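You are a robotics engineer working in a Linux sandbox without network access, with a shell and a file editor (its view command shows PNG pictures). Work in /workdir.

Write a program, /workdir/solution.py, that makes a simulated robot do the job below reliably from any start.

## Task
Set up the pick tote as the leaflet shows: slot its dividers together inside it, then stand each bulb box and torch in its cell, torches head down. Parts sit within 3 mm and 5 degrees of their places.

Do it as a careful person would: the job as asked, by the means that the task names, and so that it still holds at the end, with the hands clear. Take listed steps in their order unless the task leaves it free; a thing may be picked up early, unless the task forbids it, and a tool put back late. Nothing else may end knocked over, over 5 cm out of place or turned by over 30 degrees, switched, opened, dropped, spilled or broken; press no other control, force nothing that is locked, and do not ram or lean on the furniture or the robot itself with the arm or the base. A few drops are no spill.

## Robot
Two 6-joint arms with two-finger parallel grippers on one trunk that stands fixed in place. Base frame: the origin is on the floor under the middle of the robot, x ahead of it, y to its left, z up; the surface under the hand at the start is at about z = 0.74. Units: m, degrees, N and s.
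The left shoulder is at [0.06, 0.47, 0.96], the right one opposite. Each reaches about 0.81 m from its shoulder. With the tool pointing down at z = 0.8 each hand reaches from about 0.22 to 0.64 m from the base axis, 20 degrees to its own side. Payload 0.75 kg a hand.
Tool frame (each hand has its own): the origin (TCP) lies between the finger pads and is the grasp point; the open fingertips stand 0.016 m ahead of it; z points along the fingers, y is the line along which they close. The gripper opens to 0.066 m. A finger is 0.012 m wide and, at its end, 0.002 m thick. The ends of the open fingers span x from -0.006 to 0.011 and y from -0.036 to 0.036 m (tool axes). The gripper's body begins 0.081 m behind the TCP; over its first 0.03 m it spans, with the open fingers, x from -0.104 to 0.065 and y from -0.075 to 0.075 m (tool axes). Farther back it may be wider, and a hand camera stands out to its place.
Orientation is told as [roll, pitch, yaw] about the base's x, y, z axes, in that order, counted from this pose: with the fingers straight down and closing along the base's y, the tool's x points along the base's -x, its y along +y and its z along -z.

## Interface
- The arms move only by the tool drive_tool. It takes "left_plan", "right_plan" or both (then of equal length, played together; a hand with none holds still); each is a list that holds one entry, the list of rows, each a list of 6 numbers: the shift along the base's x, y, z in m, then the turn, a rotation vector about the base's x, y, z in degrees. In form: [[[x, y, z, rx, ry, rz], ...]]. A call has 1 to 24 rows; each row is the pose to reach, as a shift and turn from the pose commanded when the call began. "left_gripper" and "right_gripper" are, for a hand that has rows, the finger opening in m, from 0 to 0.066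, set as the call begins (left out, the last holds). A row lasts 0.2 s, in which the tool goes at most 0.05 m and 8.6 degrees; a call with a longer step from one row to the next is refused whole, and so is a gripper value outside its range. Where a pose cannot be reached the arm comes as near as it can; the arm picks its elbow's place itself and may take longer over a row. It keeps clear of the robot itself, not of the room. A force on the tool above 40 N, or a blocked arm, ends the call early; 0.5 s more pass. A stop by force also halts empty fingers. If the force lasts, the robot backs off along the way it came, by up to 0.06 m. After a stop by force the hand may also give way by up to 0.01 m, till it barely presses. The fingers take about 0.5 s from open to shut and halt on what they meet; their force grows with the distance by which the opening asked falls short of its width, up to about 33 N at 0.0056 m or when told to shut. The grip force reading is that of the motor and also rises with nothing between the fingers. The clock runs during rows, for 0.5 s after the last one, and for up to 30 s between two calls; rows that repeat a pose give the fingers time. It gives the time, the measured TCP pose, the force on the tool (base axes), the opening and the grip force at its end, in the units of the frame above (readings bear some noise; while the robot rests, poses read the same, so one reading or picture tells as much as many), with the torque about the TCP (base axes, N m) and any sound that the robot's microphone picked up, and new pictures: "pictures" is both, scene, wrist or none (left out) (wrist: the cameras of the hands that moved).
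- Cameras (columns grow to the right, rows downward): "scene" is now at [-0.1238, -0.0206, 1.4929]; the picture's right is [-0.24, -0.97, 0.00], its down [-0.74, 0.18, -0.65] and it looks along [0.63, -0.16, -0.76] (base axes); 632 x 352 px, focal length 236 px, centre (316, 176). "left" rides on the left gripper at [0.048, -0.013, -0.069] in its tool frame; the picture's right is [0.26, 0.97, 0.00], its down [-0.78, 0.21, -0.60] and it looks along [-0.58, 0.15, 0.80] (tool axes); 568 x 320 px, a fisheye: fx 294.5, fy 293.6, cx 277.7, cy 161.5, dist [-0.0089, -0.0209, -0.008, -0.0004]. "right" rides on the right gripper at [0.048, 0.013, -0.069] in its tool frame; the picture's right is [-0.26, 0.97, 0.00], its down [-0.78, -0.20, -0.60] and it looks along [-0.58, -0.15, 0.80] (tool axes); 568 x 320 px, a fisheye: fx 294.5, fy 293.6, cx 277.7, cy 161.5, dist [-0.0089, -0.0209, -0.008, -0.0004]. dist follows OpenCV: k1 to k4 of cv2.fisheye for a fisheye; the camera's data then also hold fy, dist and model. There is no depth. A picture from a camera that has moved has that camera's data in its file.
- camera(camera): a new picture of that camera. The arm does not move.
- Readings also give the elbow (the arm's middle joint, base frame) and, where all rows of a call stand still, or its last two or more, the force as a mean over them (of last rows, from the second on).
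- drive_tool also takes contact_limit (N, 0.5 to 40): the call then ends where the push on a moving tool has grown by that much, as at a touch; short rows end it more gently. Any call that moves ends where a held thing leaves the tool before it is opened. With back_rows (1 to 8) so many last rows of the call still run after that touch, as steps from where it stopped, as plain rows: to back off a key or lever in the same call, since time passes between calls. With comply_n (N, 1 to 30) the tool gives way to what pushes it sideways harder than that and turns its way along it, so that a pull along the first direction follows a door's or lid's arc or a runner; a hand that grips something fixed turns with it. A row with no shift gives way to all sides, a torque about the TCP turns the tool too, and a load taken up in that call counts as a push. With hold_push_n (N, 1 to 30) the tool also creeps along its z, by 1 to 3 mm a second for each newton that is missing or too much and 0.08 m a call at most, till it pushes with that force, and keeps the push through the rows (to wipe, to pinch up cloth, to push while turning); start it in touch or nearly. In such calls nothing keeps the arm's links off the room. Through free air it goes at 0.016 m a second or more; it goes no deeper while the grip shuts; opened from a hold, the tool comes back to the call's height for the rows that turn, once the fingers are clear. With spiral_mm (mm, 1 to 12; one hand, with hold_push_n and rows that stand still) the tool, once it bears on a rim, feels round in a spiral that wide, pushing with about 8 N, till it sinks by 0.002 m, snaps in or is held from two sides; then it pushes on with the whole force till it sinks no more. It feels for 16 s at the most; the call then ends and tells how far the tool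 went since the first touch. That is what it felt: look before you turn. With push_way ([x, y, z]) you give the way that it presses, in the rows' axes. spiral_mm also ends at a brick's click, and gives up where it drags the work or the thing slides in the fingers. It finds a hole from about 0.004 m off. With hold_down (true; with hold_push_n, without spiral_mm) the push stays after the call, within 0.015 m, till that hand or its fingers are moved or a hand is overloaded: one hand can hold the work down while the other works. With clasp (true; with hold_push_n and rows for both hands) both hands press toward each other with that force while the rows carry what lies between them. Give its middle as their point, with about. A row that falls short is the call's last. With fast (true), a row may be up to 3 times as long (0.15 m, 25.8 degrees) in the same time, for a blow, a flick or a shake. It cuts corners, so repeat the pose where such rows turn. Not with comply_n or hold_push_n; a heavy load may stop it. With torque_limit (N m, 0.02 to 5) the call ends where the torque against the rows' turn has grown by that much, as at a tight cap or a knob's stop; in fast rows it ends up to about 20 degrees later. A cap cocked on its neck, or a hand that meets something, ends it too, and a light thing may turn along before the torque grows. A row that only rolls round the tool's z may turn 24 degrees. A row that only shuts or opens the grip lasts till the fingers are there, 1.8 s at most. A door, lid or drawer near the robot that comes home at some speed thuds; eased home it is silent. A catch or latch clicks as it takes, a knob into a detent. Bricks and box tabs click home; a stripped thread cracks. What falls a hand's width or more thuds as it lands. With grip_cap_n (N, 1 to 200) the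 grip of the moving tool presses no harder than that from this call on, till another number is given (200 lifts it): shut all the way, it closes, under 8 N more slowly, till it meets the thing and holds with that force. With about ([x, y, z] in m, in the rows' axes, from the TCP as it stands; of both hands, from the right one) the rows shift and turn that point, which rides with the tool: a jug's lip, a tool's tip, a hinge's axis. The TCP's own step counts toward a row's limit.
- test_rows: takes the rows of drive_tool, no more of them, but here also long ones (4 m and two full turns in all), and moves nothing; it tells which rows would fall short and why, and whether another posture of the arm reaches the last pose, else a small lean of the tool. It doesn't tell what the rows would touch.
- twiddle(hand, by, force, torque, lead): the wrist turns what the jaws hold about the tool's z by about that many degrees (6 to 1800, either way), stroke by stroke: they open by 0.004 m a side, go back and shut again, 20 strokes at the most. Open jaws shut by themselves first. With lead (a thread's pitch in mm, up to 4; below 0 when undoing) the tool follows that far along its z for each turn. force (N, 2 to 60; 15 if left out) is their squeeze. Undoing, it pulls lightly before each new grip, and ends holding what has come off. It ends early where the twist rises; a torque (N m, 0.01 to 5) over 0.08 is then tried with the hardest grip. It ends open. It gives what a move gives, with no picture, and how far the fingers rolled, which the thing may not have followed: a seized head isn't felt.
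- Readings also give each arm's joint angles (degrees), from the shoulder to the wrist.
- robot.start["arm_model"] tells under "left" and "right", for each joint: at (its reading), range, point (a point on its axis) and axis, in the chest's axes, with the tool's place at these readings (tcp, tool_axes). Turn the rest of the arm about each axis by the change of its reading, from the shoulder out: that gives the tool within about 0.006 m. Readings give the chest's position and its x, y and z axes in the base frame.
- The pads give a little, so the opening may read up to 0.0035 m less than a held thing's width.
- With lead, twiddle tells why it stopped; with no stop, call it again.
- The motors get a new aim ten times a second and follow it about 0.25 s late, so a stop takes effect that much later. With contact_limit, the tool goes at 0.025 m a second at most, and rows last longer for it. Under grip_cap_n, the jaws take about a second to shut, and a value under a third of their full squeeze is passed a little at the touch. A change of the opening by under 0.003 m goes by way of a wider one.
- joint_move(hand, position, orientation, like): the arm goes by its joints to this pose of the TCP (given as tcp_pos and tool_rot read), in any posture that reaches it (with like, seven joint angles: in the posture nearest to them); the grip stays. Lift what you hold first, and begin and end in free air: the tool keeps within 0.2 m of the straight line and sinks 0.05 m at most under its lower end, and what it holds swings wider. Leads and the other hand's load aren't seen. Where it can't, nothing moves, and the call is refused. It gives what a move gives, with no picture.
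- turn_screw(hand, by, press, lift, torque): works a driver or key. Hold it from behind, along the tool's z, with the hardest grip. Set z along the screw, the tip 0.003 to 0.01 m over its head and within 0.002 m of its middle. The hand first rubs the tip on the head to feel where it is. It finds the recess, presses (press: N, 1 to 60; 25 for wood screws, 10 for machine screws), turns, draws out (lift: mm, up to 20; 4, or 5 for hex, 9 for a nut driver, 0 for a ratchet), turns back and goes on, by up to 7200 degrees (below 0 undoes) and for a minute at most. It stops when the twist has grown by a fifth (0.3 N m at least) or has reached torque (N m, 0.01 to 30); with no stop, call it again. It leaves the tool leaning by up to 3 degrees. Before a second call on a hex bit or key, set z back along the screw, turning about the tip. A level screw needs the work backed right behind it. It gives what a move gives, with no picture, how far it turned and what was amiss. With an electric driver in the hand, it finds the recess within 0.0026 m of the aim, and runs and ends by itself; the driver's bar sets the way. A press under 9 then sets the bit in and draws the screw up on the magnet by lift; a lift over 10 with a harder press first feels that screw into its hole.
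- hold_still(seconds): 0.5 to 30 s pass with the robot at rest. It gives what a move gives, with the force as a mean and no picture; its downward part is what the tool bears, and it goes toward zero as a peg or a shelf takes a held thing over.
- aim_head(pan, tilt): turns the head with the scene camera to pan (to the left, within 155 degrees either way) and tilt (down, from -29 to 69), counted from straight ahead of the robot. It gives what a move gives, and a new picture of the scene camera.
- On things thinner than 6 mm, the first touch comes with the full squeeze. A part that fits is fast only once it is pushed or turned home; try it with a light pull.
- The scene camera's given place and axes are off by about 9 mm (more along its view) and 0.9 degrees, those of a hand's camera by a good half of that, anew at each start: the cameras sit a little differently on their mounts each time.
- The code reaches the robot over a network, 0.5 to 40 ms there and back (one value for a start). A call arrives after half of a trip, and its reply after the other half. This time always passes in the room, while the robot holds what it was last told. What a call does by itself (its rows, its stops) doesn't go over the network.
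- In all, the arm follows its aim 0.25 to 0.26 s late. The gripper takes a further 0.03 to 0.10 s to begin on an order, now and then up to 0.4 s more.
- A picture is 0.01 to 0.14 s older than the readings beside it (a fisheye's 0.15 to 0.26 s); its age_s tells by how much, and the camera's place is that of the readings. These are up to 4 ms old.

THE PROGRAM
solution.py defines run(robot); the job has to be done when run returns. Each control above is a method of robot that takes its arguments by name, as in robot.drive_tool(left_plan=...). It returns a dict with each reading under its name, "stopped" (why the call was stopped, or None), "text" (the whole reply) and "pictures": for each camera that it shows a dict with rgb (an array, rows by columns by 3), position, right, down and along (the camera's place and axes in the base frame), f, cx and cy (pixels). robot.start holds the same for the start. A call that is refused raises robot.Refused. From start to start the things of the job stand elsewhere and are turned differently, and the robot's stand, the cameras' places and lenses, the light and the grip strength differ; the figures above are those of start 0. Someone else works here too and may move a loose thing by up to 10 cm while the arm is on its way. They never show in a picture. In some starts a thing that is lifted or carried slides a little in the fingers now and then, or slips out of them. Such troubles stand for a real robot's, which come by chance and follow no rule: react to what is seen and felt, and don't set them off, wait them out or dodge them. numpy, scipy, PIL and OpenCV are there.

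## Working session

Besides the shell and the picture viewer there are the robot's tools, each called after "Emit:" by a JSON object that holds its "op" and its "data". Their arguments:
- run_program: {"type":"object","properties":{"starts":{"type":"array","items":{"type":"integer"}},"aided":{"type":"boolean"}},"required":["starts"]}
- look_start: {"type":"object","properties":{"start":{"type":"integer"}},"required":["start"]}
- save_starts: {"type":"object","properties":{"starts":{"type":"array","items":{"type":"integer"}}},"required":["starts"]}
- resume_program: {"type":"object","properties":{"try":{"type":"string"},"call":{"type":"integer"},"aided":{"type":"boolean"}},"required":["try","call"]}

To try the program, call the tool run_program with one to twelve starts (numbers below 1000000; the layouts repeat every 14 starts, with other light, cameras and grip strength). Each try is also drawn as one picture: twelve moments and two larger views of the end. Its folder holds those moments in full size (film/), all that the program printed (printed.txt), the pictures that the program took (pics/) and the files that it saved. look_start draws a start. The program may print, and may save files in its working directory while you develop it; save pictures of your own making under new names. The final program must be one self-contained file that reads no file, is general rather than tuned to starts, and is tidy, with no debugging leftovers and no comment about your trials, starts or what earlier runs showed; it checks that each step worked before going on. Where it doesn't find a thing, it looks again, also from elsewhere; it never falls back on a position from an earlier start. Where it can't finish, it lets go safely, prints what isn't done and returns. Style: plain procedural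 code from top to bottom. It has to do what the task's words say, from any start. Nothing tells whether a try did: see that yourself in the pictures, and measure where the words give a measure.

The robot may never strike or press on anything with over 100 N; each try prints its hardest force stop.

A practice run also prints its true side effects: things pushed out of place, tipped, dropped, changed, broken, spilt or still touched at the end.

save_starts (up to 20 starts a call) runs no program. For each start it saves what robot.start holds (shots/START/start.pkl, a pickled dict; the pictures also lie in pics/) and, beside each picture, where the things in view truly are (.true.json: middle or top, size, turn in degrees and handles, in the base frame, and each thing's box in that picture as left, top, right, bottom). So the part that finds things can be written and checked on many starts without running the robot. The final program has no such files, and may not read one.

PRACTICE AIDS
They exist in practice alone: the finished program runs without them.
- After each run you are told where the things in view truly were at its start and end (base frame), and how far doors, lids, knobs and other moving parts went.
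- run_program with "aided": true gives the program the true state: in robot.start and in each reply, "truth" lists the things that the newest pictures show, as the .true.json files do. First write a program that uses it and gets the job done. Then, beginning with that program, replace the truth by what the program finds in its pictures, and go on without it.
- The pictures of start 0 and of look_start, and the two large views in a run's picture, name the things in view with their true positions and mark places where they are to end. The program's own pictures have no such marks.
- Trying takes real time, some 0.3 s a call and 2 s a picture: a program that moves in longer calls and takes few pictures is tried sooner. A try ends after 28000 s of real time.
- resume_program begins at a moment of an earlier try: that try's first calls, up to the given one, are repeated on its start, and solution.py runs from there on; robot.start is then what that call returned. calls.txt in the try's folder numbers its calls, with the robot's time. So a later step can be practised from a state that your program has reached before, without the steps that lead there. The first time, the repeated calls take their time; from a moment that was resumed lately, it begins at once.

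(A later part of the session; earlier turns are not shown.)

```bash
cd /workdir; wc -l m/*.py; cat m/a_base.py m/b_shapes.py
```

```text
   81 m/a_base.py
  201 m/b_shapes.py
   96 m/c_arm.py
  233 m/d_vision.py
   79 m/e_room.py
  189 m/f_motion.py
  195 m/g_survey.py
  156 m/h_items.py
  149 m/i_plan.py
 1379 total
"""Sets up the pick tote: slots the dividers together, then stands the bulb boxes and torches in their cells.

The head camera finds the kit, which fixes the world frame. Each arm is then calibrated against the kit with its own
camera. Every part is looked at before it is gripped, again in the hand, and once more where it was put.
Lengths are in m, joint angles in degrees, and poses are 4 x 4 matrices.
"""
import itertools

import cv2
import numpy as np
from scipy.spatial import ConvexHull
from scipy.spatial.transform import Rotation

RANDOM = np.random.default_rng(0)
UP = np.array([0.0, 0.0, 1.0])


# ---------------------------------------------------------------- poses

def shift(x=0.0, y=0.0, z=0.0):
    x, y, z = np.broadcast_arrays(x, y, z)
    pose = np.tile(np.eye(4), x.shape + (1, 1))
    pose[..., 0, 3], pose[..., 1, 3], pose[..., 2, 3] = x, y, z
    return pose


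def spin(axis, degrees):
    angle = np.radians(degrees)
    pose = np.tile(np.eye(4), np.shape(angle) + (1, 1))
    i, j = {"x": (1, 2), "y": (2, 0), "z": (0, 1)}[axis]
    pose[..., i, i] = pose[..., j, j] = np.cos(angle)
    pose[..., j, i] = np.sin(angle)
    pose[..., i, j] = -np.sin(angle)
    return pose


def nudge(pose, step):
    """Shifts a pose by step[:3] and turns it about its own origin by the rotation vector step[3:]."""
    step = np.asarray(step, float)
    turn = Rotation.from_rotvec(step[..., 3:].reshape(-1, 3)).as_matrix().reshape(step.shape[:-1] + (3, 3))
    axes = turn @ pose[..., :3, :3]
    moved = np.tile(np.eye(4), axes.shape[:-2] + (1, 1))
    moved[..., :3, :3] = axes
    moved[..., :3, 3] = pose[..., :3, 3] + step[..., :3]
    return moved


def offset(goal, pose):
    """The step that nudges pose onto goal."""
    turn = goal[..., :3, :3] @ pose[..., :3, :3].swapaxes(-1, -2)
    vector = Rotation.from_matrix(turn.reshape(-1, 3, 3)).as_rotvec().reshape(turn.shape[:-1])
    return np.concatenate([goal[..., :3, 3] - pose[..., :3, 3], vector], -1)


def inverse(pose):
    return np.linalg.inv(pose)


def carried(pose, points):
    return points @ pose[..., :3, :3].swapaxes(-1, -2) + pose[..., None, :3, 3]


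def length(vectors):
    return np.linalg.norm(vectors, axis=-1)


def unit(vectors):
    return vectors / (length(vectors)[..., None] + 1e-12)


def spread(*sigmas):
    """Covariance of a step from six deviations, given in mm and degrees."""
    return np.diag(np.r_[np.array(sigmas[:3]) / 1000, np.radians(sigmas[3:])] ** 2)


def heading(pose):
    return np.degrees(np.arctan2(pose[1, 0], pose[0, 0]))


def lean(pose):
    return np.degrees(np.arccos(np.clip(pose[..., 2, 2], -1, 1)))


# ---------------------------------------------------------------- shapes, each a set of convex parts

COLOURS = dict(tote=(62, 64, 74), board=(135, 140, 138), wood=(150, 95, 22), white=(205, 205, 200),
               yellow=(200, 165, 50), black=(42, 42, 44), blue=(45, 90, 175), orange=(200, 95, 45),
               purple=(90, 45, 150), red=(125, 18, 20), green=(20, 85, 32), handle=(70, 115, 175), tape=(185, 125, 55),
               paper=(215, 215, 210))
TINT = {name: k for k, name in enumerate(COLOURS)}
PALETTE = np.array(list(COLOURS.values()), float)

TABLE_Z, BOARD_Z, FLOOR_Z, RIM_Z = 0.74, 0.749, 0.753, 0.805
BOARD_HALF = np.array([0.145, 0.4])
PITCH = 0.057
STANDS = [("long", -0.1, 0.0), ("short", -0.06, 0.205), ("short", 0.015, 0.205), ("short", 0.09, 0.205)]
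TOTE_AHEAD = 0.025
HEIGHT = dict(box=0.095, torch=0.113, long=0.05, short=0.05)
THICKNESS = dict(box=0.042, torch=0.025, long=0.003, short=0.003)


def block(x0, x1, y0, y1, z0, z1, colour):
    return np.array(list(itertools.product((x0, x1), (y0, y1), (z0, z1))), float), colour


def drum(z0, r0, z1, r1, colour, x=0.0, y=0.0):
    angles = np.arange(20) * np.pi / 10
    return np.array([(x + r * np.cos(a), y + r * np.sin(a), z) for a in angles for z, r in ((z0, r0), (z1, r1))]), colour


def card(y0, y1, z0, z1, bevel_z, colour):
    """A piece of a divider, with the two corners at height bevel_z cut off."""
    inward = 0.002 if bevel_z == z0 else -0.002
    other = z0 + z1 - bevel_z
    outline = [(y0, other), (y1, other), (y0, bevel_z + inward), (y1, bevel_z + inward),
               (y0 + 0.002, bevel_z), (y1 - 0.002, bevel_z)]
    return np.array([(x, y, z) for x in (-0.0015, 0.0015) for y, z in outline]), colour


def make_shape(parts, edge_step=0.005, patches=200):
    """Planes for ray casting, points along the edges, and patches that cover the surface."""
    planes, edges, triangles = [], [], []
    for k, (corners, colour) in enumerate(parts):
        hull = ConvexHull(corners)
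        faces, face = np.unique(hull.equations.round(7), axis=0, return_inverse=True)
        planes.append(faces)
        for i, triangle in enumerate(hull.simplices):
            triangles.append(np.r_[corners[triangle].ravel(), hull.equations[i, :3], TINT[colour]])
            for j, other in enumerate(hull.neighbors[i]):
                a, b = corners[np.delete(triangle, j)]
                count = int(length(b - a) / edge_step + 0.4) if face[i] < face[other] else 0
                edges += [np.r_[a + (b - a) * (n + 0.5) / count, unit(b - a), faces[face[i], :3], faces[face[other], :3]]
                          for n in range(count)]
    most = max(len(p) for p in planes)
    planes = np.stack([np.resize(p, (most, 4)) for p in planes], 1)
    triangles = np.array(triangles)
    a, b, c = triangles[:, 0:3], triangles[:, 3:6], triangles[:, 6:9]
    area = length(np.cross(b - a, c - a)) / 2
    pick = np.searchsorted(np.cumsum(area), (np.arange(patches) + 0.5) / patches * area.sum())
    u, v = np.sqrt(np.arange(patches) * 0.7549 % 1)[:, None], (np.arange(patches) * 0.5698 % 1)[:, None]
    points, normals = (1 - u) * a[pick] + u * (1 - v) * b[pick] + u * v * c[pick], triangles[pick, 9:12]
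    outside = (planes[..., :3] @ (points + 2e-4 * normals).T + planes[..., 3:]).max(0).min(0) > 0
    corners = np.vstack([p[0] for p in parts])
    bounds = np.c_[np.vstack([np.eye(3), -np.eye(3)]), np.r_[-corners.max(0), corners.min(0)]]
    return dict(planes=planes.astype(np.float32), bounds=bounds[:, None].astype(np.float32), corners=corners,
                parts=[p[0] for p in parts], tints=np.array([TINT[p[1]] for p in parts]),
                edges=np.reshape(edges, (-1, 4, 3)), points=points[outside], normals=normals[outside],
                point_tints=triangles[pick, 12].astype(int)[outside], patch=area.sum() / patches)


def only_patches(shape, keep):
    return dict(shape, **{key: shape[key][keep] for key in ("points", "normals", "point_tints")})


def tote_shape():
    x, y, wall, rim = 0.0557, 0.1128, 0.0027, RIM_Z - BOARD_Z
    parts = [block(-x, x, -y, y, 0, FLOOR_Z - BOARD_Z, "tote"), block(-0.0684, -0.0587, -0.045, 0.045, 0.018, rim, "white")]
    for s in (-1, 1):
        parts += [block(s * x, s * (x + wall), -y - wall, y + wall, 0, rim, "tote"),
                  block(-x, x, s * y, s * (y + wall), 0, rim, "tote"),
                  block(s * (x + wall), s * 0.0634, -0.1242, 0.1242, 0.05, 0.0552, "tote"),
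                  block(-x - wall, x + wall, s * (y + wall), s * 0.1242, 0.05, 0.0552, "tote")]
        for r in (-0.0019, 0.0019):
            parts.append(block(r, 2.5 * r, s * y, s * (y - 0.004), 0, 0.051, "tote"))
            parts += [block(s * x, s * (x - 0.004), k + r, k + 2.5 * r, 0, 0.051, "tote") for k in (-PITCH, 0, PITCH)]
    return make_shape(parts, 0.006, 700)


def board_shape():
    parts = [block(-BOARD_HALF[0], BOARD_HALF[0], -BOARD_HALF[1], BOARD_HALF[1], TABLE_Z - BOARD_Z, 0, "board")]
    parts += [block(x + s * 0.002, x + s * 0.006, y - 0.025, y + 0.025, 0, 0.013, "black")
              for _, x, y in STANDS for s in (-1, 1)]
    return make_shape(parts, 0.008, 900)


def table_shape():
    """The table's top, with patches only on the strip round the board."""
    shape = make_shape([block(-0.25, 0.55, -1.0, 1.0, -0.04, TABLE_Z - BOARD_Z, "wood")], 9, 5000)
    return only_patches(shape, (np.abs(shape["points"][:, :2]) < BOARD_HALF + 0.045).all(1))


def long_shape():
    ends = [-0.1115] + [k + s for k in (-PITCH, 0, PITCH) for s in (-0.002, 0.002)] + [0.1115]
    return make_shape([card(ends[0], ends[-1], 0, 0.0245, 0, "yellow")]
                      + [card(a, b, 0.0245, 0.05, 0.05, "yellow") for a, b in zip(ends[::2], ends[1::2])], 0.004, 240)


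def short_shape():
    return make_shape([card(-0.055, 0.055, 0.0255, 0.05, 0.05, "white"), card(-0.055, -0.002, 0, 0.0255, 0, "white"),
                       card(0.002, 0.055, 0, 0.0255, 0, "white")], 0.003, 100)


def box_shape(colour):
    """A bulb box, with no patches where the bulb is printed on it."""
    layers = ((0, 2e-5, colour), (2e-5, 0.021, "white"), (0.021, 0.095, colour))
    shape = make_shape([block(-0.021, 0.021, -0.021, 0.021, *layer) for layer in layers], 0.003, 280)
    across, z = np.abs(shape["points"][:, :2]), shape["points"][:, 2]
    return only_patches(shape, (np.hypot(across.min(1), 0.7 * (z - 0.063)) > 0.011) & ((z < 0.094) | (length(across) > 0.009)))


def torch_shape(colour):
    return make_shape([drum(0, 0.0206, 0.008, 0.0206, "black"), drum(0.008, 0.0201, 0.029, 0.0201, colour),
                       drum(0.029, 0.0201, 0.042, 0.0131, colour), drum(0.042, 0.0131, 0.1, 0.0131, colour),
                       drum(0.1, 0.0136, 0.11, 0.0136, "black")], 0.003, 280)


def leaflet_shape():
    """The leaning card, with the room under it counted as solid."""
    wedge = np.array([(x, y, z) for x, z in ((0, 0), (0.135, 0.265)) for y in (-0.21, 0.21)] + [(0.135, -0.15, 0), (0.135, 0.15, 0)])
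    shape = make_shape([(wedge, "paper")], 0.01, 900)
    edges = shape["edges"]
    return dict(only_patches(shape, shape["normals"][:, 2] > 0.4), edges=edges[edges[:, 2:, 2].max(1) > 0.4])


def tape_gun_shape():
    return make_shape([drum(0, 0.055, 0.056, 0.055, "tape"), drum(0.056, 0.037, 0.06, 0.037, "handle"),
                       block(-0.187, -0.061, -0.041, -0.017, 0.008, 0.046, "handle"),
                       drum(0, 0.011, 0.056, 0.011, "black", 0.105, -0.057)], 0.006, 400)


def feeder_shape():
    return make_shape([block(-0.06, 0.06, -0.06, 0.06, 0, 0.073, "black"), block(-0.075, 0.04, -0.038, 0.038, 0.073, 0.076, "white")])


# Cross sections of a finger: z in the tool frame, its extent along x, and its extent outward from the opening.
FINGER = np.array([(0.0158, -0.0014, 0.0084, 0.0, 0.0019), (-0.015, -0.0123, 0.0146, 0.003, 0.0153),
                   (-0.03, -0.0176, 0.019, 0.0044, 0.022), (-0.05, -0.025, 0.026, 0.006, 0.03),
                   (-0.078, -0.028, 0.028, 0.008, 0.035)])


def finger_parts(opening, sections=FINGER):
    return [(np.array([(x, side * (opening / 2 + t), z) for z, *extent in pair for x in extent[:2] for t in extent[2:]]), "black")
            for side in (-1, 1) for pair in zip(sections, sections[1:])]


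def make_thing(kind, shape, pose, colour=None):
    return dict(kind=kind, shape=shape, pose=pose, colour=colour, placed=False, grudge=0)


def without(things, *left_out):
    return [thing for thing in things if not any(thing is other for other in left_out)]


def of_kind(things, *kinds):
    return [thing for thing in things if thing["kind"] in kinds]


def inside(things, points, depth):
    """Which points lie at least that deep within one of the things; a negative depth counts what is near them too."""
    within = np.zeros(len(points), bool)
    for thing in things:
        planes = thing["shape"]["planes"] @ inverse(thing["pose"])
        within |= (planes[..., :3] @ points.T + planes[..., 3:]).max(0).min(0) < -depth
    return within


def entries(planes, origin, rays):
    """How far along each ray it enters each convex part; 9 where it misses."""
    slope = planes[..., :3] @ rays.T
    reach = (planes[..., :3] @ origin + planes[..., 3])[..., None] / -np.where(slope == 0, np.float32(1e-9), slope)
    first = np.where(slope < 0, reach, 0).max(0)
    return np.where(first < np.where(slope < 0, 9, reach).min(0), first, 9)


def cast(things, origin, rays):
    """What each ray meets first: its distance, its tint, its expected colour and the index of the thing."""
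    depth, who = np.full(len(rays), 9.0), np.full(len(rays), -1)
    tint, upward = np.zeros(len(rays), int), np.zeros(len(rays))
    for k, thing in enumerate(things):
        shape, axes = thing["shape"], thing["pose"][:3, :3]
        start, ways = ((origin - thing["pose"][:3, 3]) @ axes).astype(np.float32), (rays @ axes).astype(np.float32)
        near = np.nonzero(entries(shape["bounds"], start, ways)[0] < depth)[0]
        if len(near):
            reach = entries(shape["planes"], start, ways[near])
            part, reach = reach.argmin(0), reach.min(0)
            hit = reach < depth[near]
            near, part = near[hit], part[hit]
            depth[near], who[near], tint[near] = reach[hit], k, shape["tints"][part]
            planes = shape["planes"][:, part]
            face = ((planes[..., :3] * (start + ways[near] * reach[hit, None])).sum(-1) + planes[..., 3]).argmax(0)
            upward[near] = planes[face, np.arange(len(near)), :3] @ axes[2]
    return depth, tint, PALETTE[tint] * (0.62 + 0.38 * np.maximum(upward, -0.3))[:, None], who
```

```bash
cd /workdir; cat m/c_arm.py m/d_vision.py
```

```text
# ---------------------------------------------------------------- arm model

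HANDS = ("right", "left")
SIDE = dict(left=1, right=-1)
TOOL_DOWN = spin("y", 180)
HAND_LENGTH, LINK, ELBOW_AHEAD = 0.1997, 0.3, 0.05955
LOWEST = np.array([-170, -95, 24, -150, 12, -168])
HIGHEST = np.array([170, 66, 172, 150, 121, 168])

# Calibration of an arm: joint zeros, camera mount, shift and tilt of the shoulder, two link lengths.
ZEROS, MOUNT, FOOT, LINKS = slice(0, 6), slice(6, 12), slice(12, 18), slice(18, 20)
NOMINAL = np.zeros(20)
DOUBT = np.r_[2, 2, 2, 5, 2.5, 2.5, [0.008] * 3, [0.009] * 3, 0.016, 0.016, 0.006, 0.01, 0.01, 0.001, 0.0012, 0.0012]
MODEL_NOISE = spread(0.6, 0.6, 0.6, 0.18, 0.18, 0.18)


def shoulder_pose(hand, calibration):
    return nudge(shift(0.06, 0.47 * SIDE[hand], 0.96), calibration[..., FOOT])


def arm_poses(hand, joints, calibration=NOMINAL):
    """Poses of elbow, wrist and tool at these joint readings."""
    q = np.moveaxis(joints + calibration[..., ZEROS], -1, 0)
    upper, fore = np.moveaxis(LINK + calibration[..., LINKS], -1, 0)
    elbow = shoulder_pose(hand, calibration) @ spin("z", q[0]) @ spin("y", q[1]) @ shift(ELBOW_AHEAD, 0, upper)
    wrist = elbow @ spin("y", q[2]) @ shift(z=fore)
    return elbow, wrist, wrist @ spin("z", q[3]) @ spin("y", q[4]) @ spin("z", q[5]) @ shift(z=HAND_LENGTH)


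def joints_for(hand, tool, calibration=NOMINAL):
    """Joint readings that put the tool at this pose; out of reach, the arm is returned stretched."""
    local = inverse(shoulder_pose(hand, calibration)) @ tool
    x, y, z = np.moveaxis(local[..., :3, 3] - HAND_LENGTH * local[..., :3, 2], -1, 0)
    upper, fore = LINK + calibration[LINKS]
    kink, upper = np.arctan2(ELBOW_AHEAD, upper), np.hypot(ELBOW_AHEAD, upper)
    bend = np.arccos(np.clip((x * x + y * y + z * z - upper ** 2 - fore ** 2) / (2 * upper * fore), -1, 1))
    rise = np.arctan2(np.hypot(x, y), z) - np.arctan2(fore * np.sin(bend), upper + fore * np.cos(bend))
    waist, pitch, elbow = np.degrees([np.arctan2(y, x), rise - kink, bend + kink])
    rest = spin("y", -pitch - elbow) @ spin("z", -waist) @ local
    wrist = np.degrees([np.arctan2(rest[..., 1, 2], rest[..., 0, 2]), np.arccos(np.clip(rest[..., 2, 2], -1, 1)),
                        np.arctan2(rest[..., 2, 1], -rest[..., 2, 0])])
    return np.stack([waist, pitch, elbow, *wrist], -1) - calibration[ZEROS]


def joint_room(joints):
    """Degrees left to the nearest joint limit."""
    return np.minimum(joints - LOWEST, HIGHEST - joints).min(-1)


def read_tool(hand, reply):
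    pose = shift(*reply[hand + "_tcp_pos"])
    pose[:3, :3] = Rotation.from_euler("xyz", reply[hand + "_tool_rot"], degrees=True).as_matrix()
    return pose @ TOOL_DOWN


def camera_mount(hand, calibration):
    """Pose of the hand camera in the tool frame."""
    side = SIDE[hand]
    nominal = shift(0.0478, -0.0126 * side, -0.0688) @ spin("z", 165.13 * side) @ spin("y", 36.67) @ spin("z", -90)
    return nudge(nominal, calibration[..., MOUNT])


def camera_pose(hand, joints, calibration):
    return arm_poses(hand, joints, calibration)[2] @ camera_mount(hand, calibration)


def camera_slopes(hand, joints, calibration):
    """The camera's pose and its derivatives by the calibration, for one row of joints per picture."""
    varied = calibration + np.vstack([NOMINAL, np.diag(DOUBT * 1e-3)])
    poses = camera_pose(hand, joints[:, None], varied)
    return poses[:, 0], offset(poses[:, 1:], poses[:, :1]).swapaxes(1, 2) / (DOUBT * 1e-3)


def calibrate(arm):
    """Fits the arm's calibration to all camera poses that were measured against the kit and against the fingers."""
    hand, sights = arm["hand"], arm["sights"]
    for _ in range(3):
        calibration = arm["calibration"]
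        stiffness = np.diag(DOUBT ** -2.0)
        pull = -stiffness @ calibration
        for mount, weight in arm["mounts"]:
            stiffness[MOUNT, MOUNT] += weight
            pull[MOUNT] += weight @ offset(mount, camera_mount(hand, calibration))
        if sights:
            joints, seen, weights = (np.array(column) for column in zip(*sights))
            poses, slopes = camera_slopes(hand, joints, calibration)
            for error, slope, weight in zip(offset(seen, poses), slopes, weights):
                weight = weight @ inverse(np.eye(6) + MODEL_NOISE @ weight)
                if len(sights) > 4:
                    weight = weight / (1 + error @ weight @ error / 25)
                stiffness += slope.T @ weight @ slope
                pull += slope.T @ weight @ error
        arm["doubt"] = inverse(stiffness)
        arm["calibration"] = calibration + arm["doubt"] @ pull


# ---------------------------------------------------------------- pictures

def make_view(picture):
    rgb = picture["rgb"].astype(np.float32)
    left, _, right = np.linalg.svd(np.array([picture["right"], picture["down"], picture["along"]]).T)
    pose = shift(*picture["position"])
    pose[:3, :3] = left @ right
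    return dict(image=cv2.GaussianBlur(rgb, (0, 0), 0.6), pose=pose, lens=picture.get("dist"),
                focal=np.array([picture["f"], picture.get("fy", picture["f"])]),
                centre=np.array([picture["cx"], picture["cy"]]), clear=np.ones(rgb.shape[:2], np.uint8))


def bulge(lens, angle):
    square = angle * angle
    return 1 + square * (lens[0] + square * (lens[1] + square * (lens[2] + square * lens[3])))


def to_pixels(view, local):
    """Pixels of points given in the camera's frame."""
    if view["lens"] is None:
        scale = 1 / np.maximum(local[..., 2], 1e-3)
    else:
        radius = np.hypot(local[..., 0], local[..., 1]) + 1e-9
        angle = np.minimum(np.arctan2(radius, local[..., 2]), 1.5)
        scale = angle * bulge(view["lens"], angle) / radius
    return local[..., :2] * scale[..., None] * view["focal"] + view["centre"]


def project(view, points):
    return to_pixels(view, (points - view["pose"][:3, 3]) @ view["pose"][:3, :3])


def rays_of(view, pixels):
    flat = (pixels - view["centre"]) / view["focal"]
    radius = length(flat) + 1e-9
    angle = np.arctan(radius)
    if view["lens"] is not None:
        for _ in range(6):
            angle = np.minimum(radius / bulge(view["lens"], angle), 1.4)
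    local = np.concatenate([flat * (np.sin(angle) / radius)[..., None], np.cos(angle)[..., None]], -1)
    return local @ view["pose"][:3, :3].T


def sample(image, pixels):
    """The image at these pixels, interpolated; zero outside it."""
    flat = pixels.reshape(-1, 2).astype(np.float32)
    grid = np.resize(flat, (len(flat) // 1024 + 1, 1024, 2)) if len(flat) else np.zeros((1, 1, 2), np.float32)
    values = cv2.remap(image, grid, None, cv2.INTER_LINEAR).reshape((-1,) + image.shape[2:])
    return values[:len(flat)].reshape(pixels.shape[:-1] + image.shape[2:])


def mask_fingers(view, mount, opening):
    """Marks where a hand camera sees neither the fingers nor the rim of its lens."""
    clear = np.zeros(view["clear"].shape, np.uint8)
    cv2.circle(clear, tuple(int(c) for c in view["centre"]), int(0.97 * view["focal"][0]), 1, -1)
    for corners, _ in finger_parts(opening):
        outline = np.linspace(corners[:, None], corners[None], 5).reshape(-1, 3)
        pixels = to_pixels(view, carried(inverse(mount), outline))
        cv2.fillConvexPoly(clear, cv2.convexHull(pixels.round().astype(np.int32)), 0)
    view["clear"] = cv2.erode(clear, np.ones((7, 7)), borderValue=0)


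# ---------------------------------------------------------------- fitting shapes to edges

def expected_edges(view, targets, things):
    """Points on the targets' edges that this view should show, with the change of colour across each."""
    eye = view["pose"][:3, 3]
    edges = np.vstack([t["shape"]["edges"] @ t["pose"][:3, :3].T + [t["pose"][:3, 3], *np.zeros((3, 3))] for t in targets])
    facing = np.einsum("nij,nj->ni", edges[:, 2:], eye - edges[:, 0]) > 0
    sharp = (edges[:, 2] * edges[:, 3]).sum(1) < 0.93
    edges = edges[(facing[:, 0] != facing[:, 1]) | (facing[:, 0] & sharp)]
    pixels = project(view, edges[:, 0])
    along = project(view, edges[:, 0] + 1e-4 * edges[:, 1]) - pixels
    keep = (sample(view["clear"], pixels) > 0) & (length(along) > 0.008)
    points, pixels, along = edges[keep, 0], pixels[keep], unit(along[keep])
    across = along[:, ::-1] * [-1, 1]
    probes = pixels + np.array([-1.3, -0.15, 0.15, 1.3])[:, None, None] * across
    depth, _, colour, _ = cast(things, eye, rays_of(view, probes.reshape(-1, 2)))
    depth, colour = depth.reshape(4, -1), colour.reshape(4, -1, 3)
    change = colour[2] - colour[1]
    contrast = length(change) / (colour[1] + colour[2] + 20).mean(1)
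    distance = length(points - eye)
    keep = ((np.abs(depth[1:3].min(0) - distance) < 0.001 + 0.012 * distance) & (contrast > 0.2)
            & (length(colour[0] - colour[1]) < 8) & (length(colour[3] - colour[2]) < 8))
    return dict(points=points[keep], pixels=pixels[keep], along=along[keep], across=across[keep],
                change=unit(change[keep]), contrast=contrast[keep])


def find_edges(view, edges, reach):
    """For each expected edge point, how many pixels across it the edge lies, and how sure that is."""
    steps = np.arange(-reach - 1.0, reach + 2)
    grid = (edges["pixels"][:, None, None] + steps[:, None, None] * edges["across"][:, None, None]
            + np.array([-1.2, 0, 1.2])[:, None] * edges["along"][:, None, None])
    colour = sample(view["image"], grid).mean(2)
    slope = np.einsum("nsk,nk->ns", colour[:, 2:] - colour[:, :-2], edges["change"])
    strength = slope / (colour[:, 1:-1].mean(2) + 12) * (sample(view["clear"], grid[:, 1:-1, 1]) > 0)
    steps, strength = steps[2:-2], strength[:, 1:-1]
    peak = (slope[:, 1:-1] >= slope[:, :-2]) & (slope[:, 1:-1] > slope[:, 2:]) & (strength > 0.07)
    score = peak * np.minimum(strength / (0.6 * edges["contrast"][:, None]), 1) * np.exp(-1.4 * (steps / reach) ** 2)
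    rows, best = np.arange(len(score)), score.argmax(1)
    before, top, after = slope[rows, best], slope[rows, best + 1], slope[rows, best + 2]
    fine = np.clip(0.5 * (before - after) / np.minimum(before - 2 * top + after, -1e-6), -0.6, 0.6)
    return steps[best] + fine, peak.any(1) * np.clip(strength[rows, best] / 0.3, 0, 1)


def edge_slopes(view, edges, pivot):
    """How the edge points move across themselves in the picture when they are nudged about the pivot."""
    points = edges["points"]
    slopes = ((project(view, points + 1e-5 * np.eye(3)[:, None]) - edges["pixels"]) * edges["across"]).sum(-1).T / 1e-5
    return np.hstack([slopes, np.cross(points - pivot, slopes)])


def fit_edges(mover, views, targets, things, doubt, reaches, prior=None):
    """Moves a thing or a view till the targets' edges lie on those in the pictures.

    doubt is the covariance of the mover's pose about prior. Returns the number of edge points that agree, the number
    expected, and the weight (inverse covariance) that the pictures give to the pose.
    """
    prior = mover["pose"] if prior is None else prior
    sign, hold = -1 if "image" in mover else 1, inverse(doubt)
    for reach in reaches:
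        found = []
        for view in views:
            edges = expected_edges(view, targets, things)
            found.append(np.c_[(*find_edges(view, edges, reach), sign * edge_slopes(view, edges, mover["pose"][:3, 3]))])
        found = np.vstack(found)
        error, sure, slopes, step = found[:, 0], found[:, 1], found[:, 2:], np.zeros(6)
        for k in range(6):
            scale = max(0.6, reach / 2.5 * 0.75 ** k)
            trust = sure / (1 + ((error - slopes @ step) / scale) ** 2) ** 2 / (2 * scale) ** 2
            weight = (slopes.T * trust) @ slopes
            step = np.linalg.solve(weight + hold, (slopes.T * trust) @ error + hold @ offset(prior, mover["pose"]))
        mover["pose"] = nudge(mover["pose"], step)
    return int(((sure > 0) & (np.abs(error - slopes @ step) < 0.9)).sum()), len(error), weight


# ---------------------------------------------------------------- searching by colour

HUES = dict(red=(-22, 7), orange=(9, 25), wood=(25, 38.5), yellow=(38.5, 58), green=(85, 165), blue=(196, 236), purple=(244, 300))
LOOKS = list(HUES) + ["dark", "grey", "bright"]

# How well a pixel of each look agrees with a surface of each tint.
AGREES = dict(tote=dict(dark=1, grey=-0.5, bright=-1, wood=-1, yellow=-1),
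              board=dict(grey=1, bright=0.6, dark=-1, wood=-1, yellow=-1),
              wood=dict(wood=1, grey=-0.7, bright=-0.3, dark=-0.2),
              white=dict(bright=1, grey=0.2, wood=-1, yellow=-1, dark=-0.3),
              yellow=dict(yellow=1, grey=-0.7, bright=-0.7, dark=-0.7, wood=-0.5),
              black=dict(dark=0.7, grey=-0.5, bright=-0.7, wood=-0.7, red=-0.5, green=-0.5),
              handle=dict(blue=1, grey=-0.5, bright=-0.5, wood=-0.7, dark=-0.3),
              tape=dict(wood=0.1, grey=-0.5, blue=-0.5),
              paper=dict(bright=1, grey=-0.3, wood=-1, dark=-0.3),
              **{name: {name: 1, "wood": -0.7, "grey": -0.4, "bright": -0.3, "dark": -0.2}
                 for name in ("blue", "orange", "purple", "red", "green")})
AGREEMENT = np.array([[AGREES[tint].get(look, 0) for look in LOOKS] for tint in COLOURS], np.float32)


def ramp(value, low, high):
    return np.clip((value - low) / (high - low), 0, 1)


def neutral_colour(pixels):
    """The colour of the grey board among these pixels."""
    pixels = pixels[(pixels.max(1) < 1.15 * pixels.min(1)) & (pixels.max(1) > 70)]
    return np.median(pixels, 0) if len(pixels) > 20 else np.full(3, 110.0)


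def classify(view, neutral):
    """Stores for each pixel how much it has of each look."""
    image = (view["image"] / neutral * [0.975, 1, 0.985]).astype(np.float32)
    hue, saturation, value = cv2.split(cv2.cvtColor(image, cv2.COLOR_RGB2HSV))
    hue = np.where(hue > 320, hue - 360, hue) - 12 * (saturation - 0.6)
    colourful = ramp(saturation * value / (value + 0.06), 0.24, 0.37)
    looks = [colourful * ramp(hue, low - 1.5, low + 1.5) * ramp(hue, high + 1.5, high - 1.5) for low, high in HUES.values()]
    dark = np.maximum(ramp(value, 0.7, 0.55), ramp(image[..., 2] / (image[..., 0] + 0.01), 1.07, 1.13) * ramp(value, 1.1, 0.9))
    bright = ramp(value, 1.2, 1.4)
    looks += [(1 - colourful) * share for share in (dark, (1 - dark) * (1 - bright), (1 - dark) * bright)]
    view["looks"] = np.stack(looks, -1) * view["clear"][..., None]


def agreement_maps(view, tints, blur=0.0):
    maps = {tint: view["looks"] @ AGREEMENT[tint] for tint in np.unique(tints)}
    return {tint: cv2.GaussianBlur(image, (0, 0), blur) if blur else image for tint, image in maps.items()}


def colour_score(view, maps, patches, poses):
    """For each pose of the patches in the camera's frame, the area that agrees with the picture less the area that doesn't."""
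    poses = poses.astype(np.float32)
    local = carried(poses, patches["points"].astype(np.float32))
    facing = np.maximum(-(unit(local) * (patches["normals"].astype(np.float32) @ poses[:, :3, :3].swapaxes(1, 2))).sum(-1), 0)
    pixels, weight = to_pixels(view, local), facing * patches["patch"]
    return sum((sample(image, pixels[:, patches["point_tints"] == tint]) * weight[:, patches["point_tints"] == tint]).sum(1)
               for tint, image in maps.items())


def anneal(score, guesses, jitter, rounds=8, keep=12, brood=8):
    """Random search from a population of guesses. jitter is a square root of the first round's covariance."""
    values = score(guesses)
    for k in range(rounds):
        best = np.argsort(-values)[:keep]
        children = np.repeat(guesses[best], brood, 0)
        children += RANDOM.normal(size=children.shape) @ jitter.T * 0.75 ** k * RANDOM.uniform(0.3, 1.3, (len(children), 1))
        guesses, values = np.vstack([guesses[best], children]), np.r_[values[best], score(children)]
    return guesses[values.argmax()], values.max()


def flat_poses(places, z):
    return shift(places[..., 0], places[..., 1], z) @ spin("z", places[..., 2])


def scene_patches(things, eye):
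    """Patches of the things, in the world frame, that are not hidden from this eye. Small things count for more."""
    points = np.vstack([carried(t["pose"], t["shape"]["points"]) for t in things])
    normals = np.vstack([t["shape"]["normals"] @ t["pose"][:3, :3].T for t in things])
    tints = np.concatenate([t["shape"]["point_tints"] for t in things])
    area = np.concatenate([np.full(len(t["shape"]["points"]), t["shape"]["patch"]) for t in things])
    seen = cast(things, eye, unit(points - eye))[0] > length(points - eye) - 0.003
    return dict(points=points[seen], normals=normals[seen], point_tints=tints[seen], patch=np.sqrt(area[seen]))


def search_camera(view, things, doubt):
    """Moves the view, within its doubt, to where the colours of the things agree best with the picture."""
    prior, root = view["pose"], np.linalg.cholesky(doubt)
    patches = scene_patches(things, prior[:3, 3])
    fair = 0.7 * view["clear"].astype(np.float32)
    steps, scale = np.vstack([np.zeros(6), RANDOM.normal(size=(400, 6))]), 0.6
    for blur in (5.0, 1.5):
        maps = {tint: image - fair for tint, image in agreement_maps(view, patches["point_tints"], blur).items()}
        step, _ = anneal(lambda s: colour_score(view, maps, patches, inverse(nudge(prior, s @ root.T))) - 0.003 * (s * s).sum(1),
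                         steps, scale * np.eye(6), 7)
        steps, scale = step + 0.15 * RANDOM.normal(size=(60, 6)), 0.15
    view["pose"] = nudge(prior, root @ step)
```

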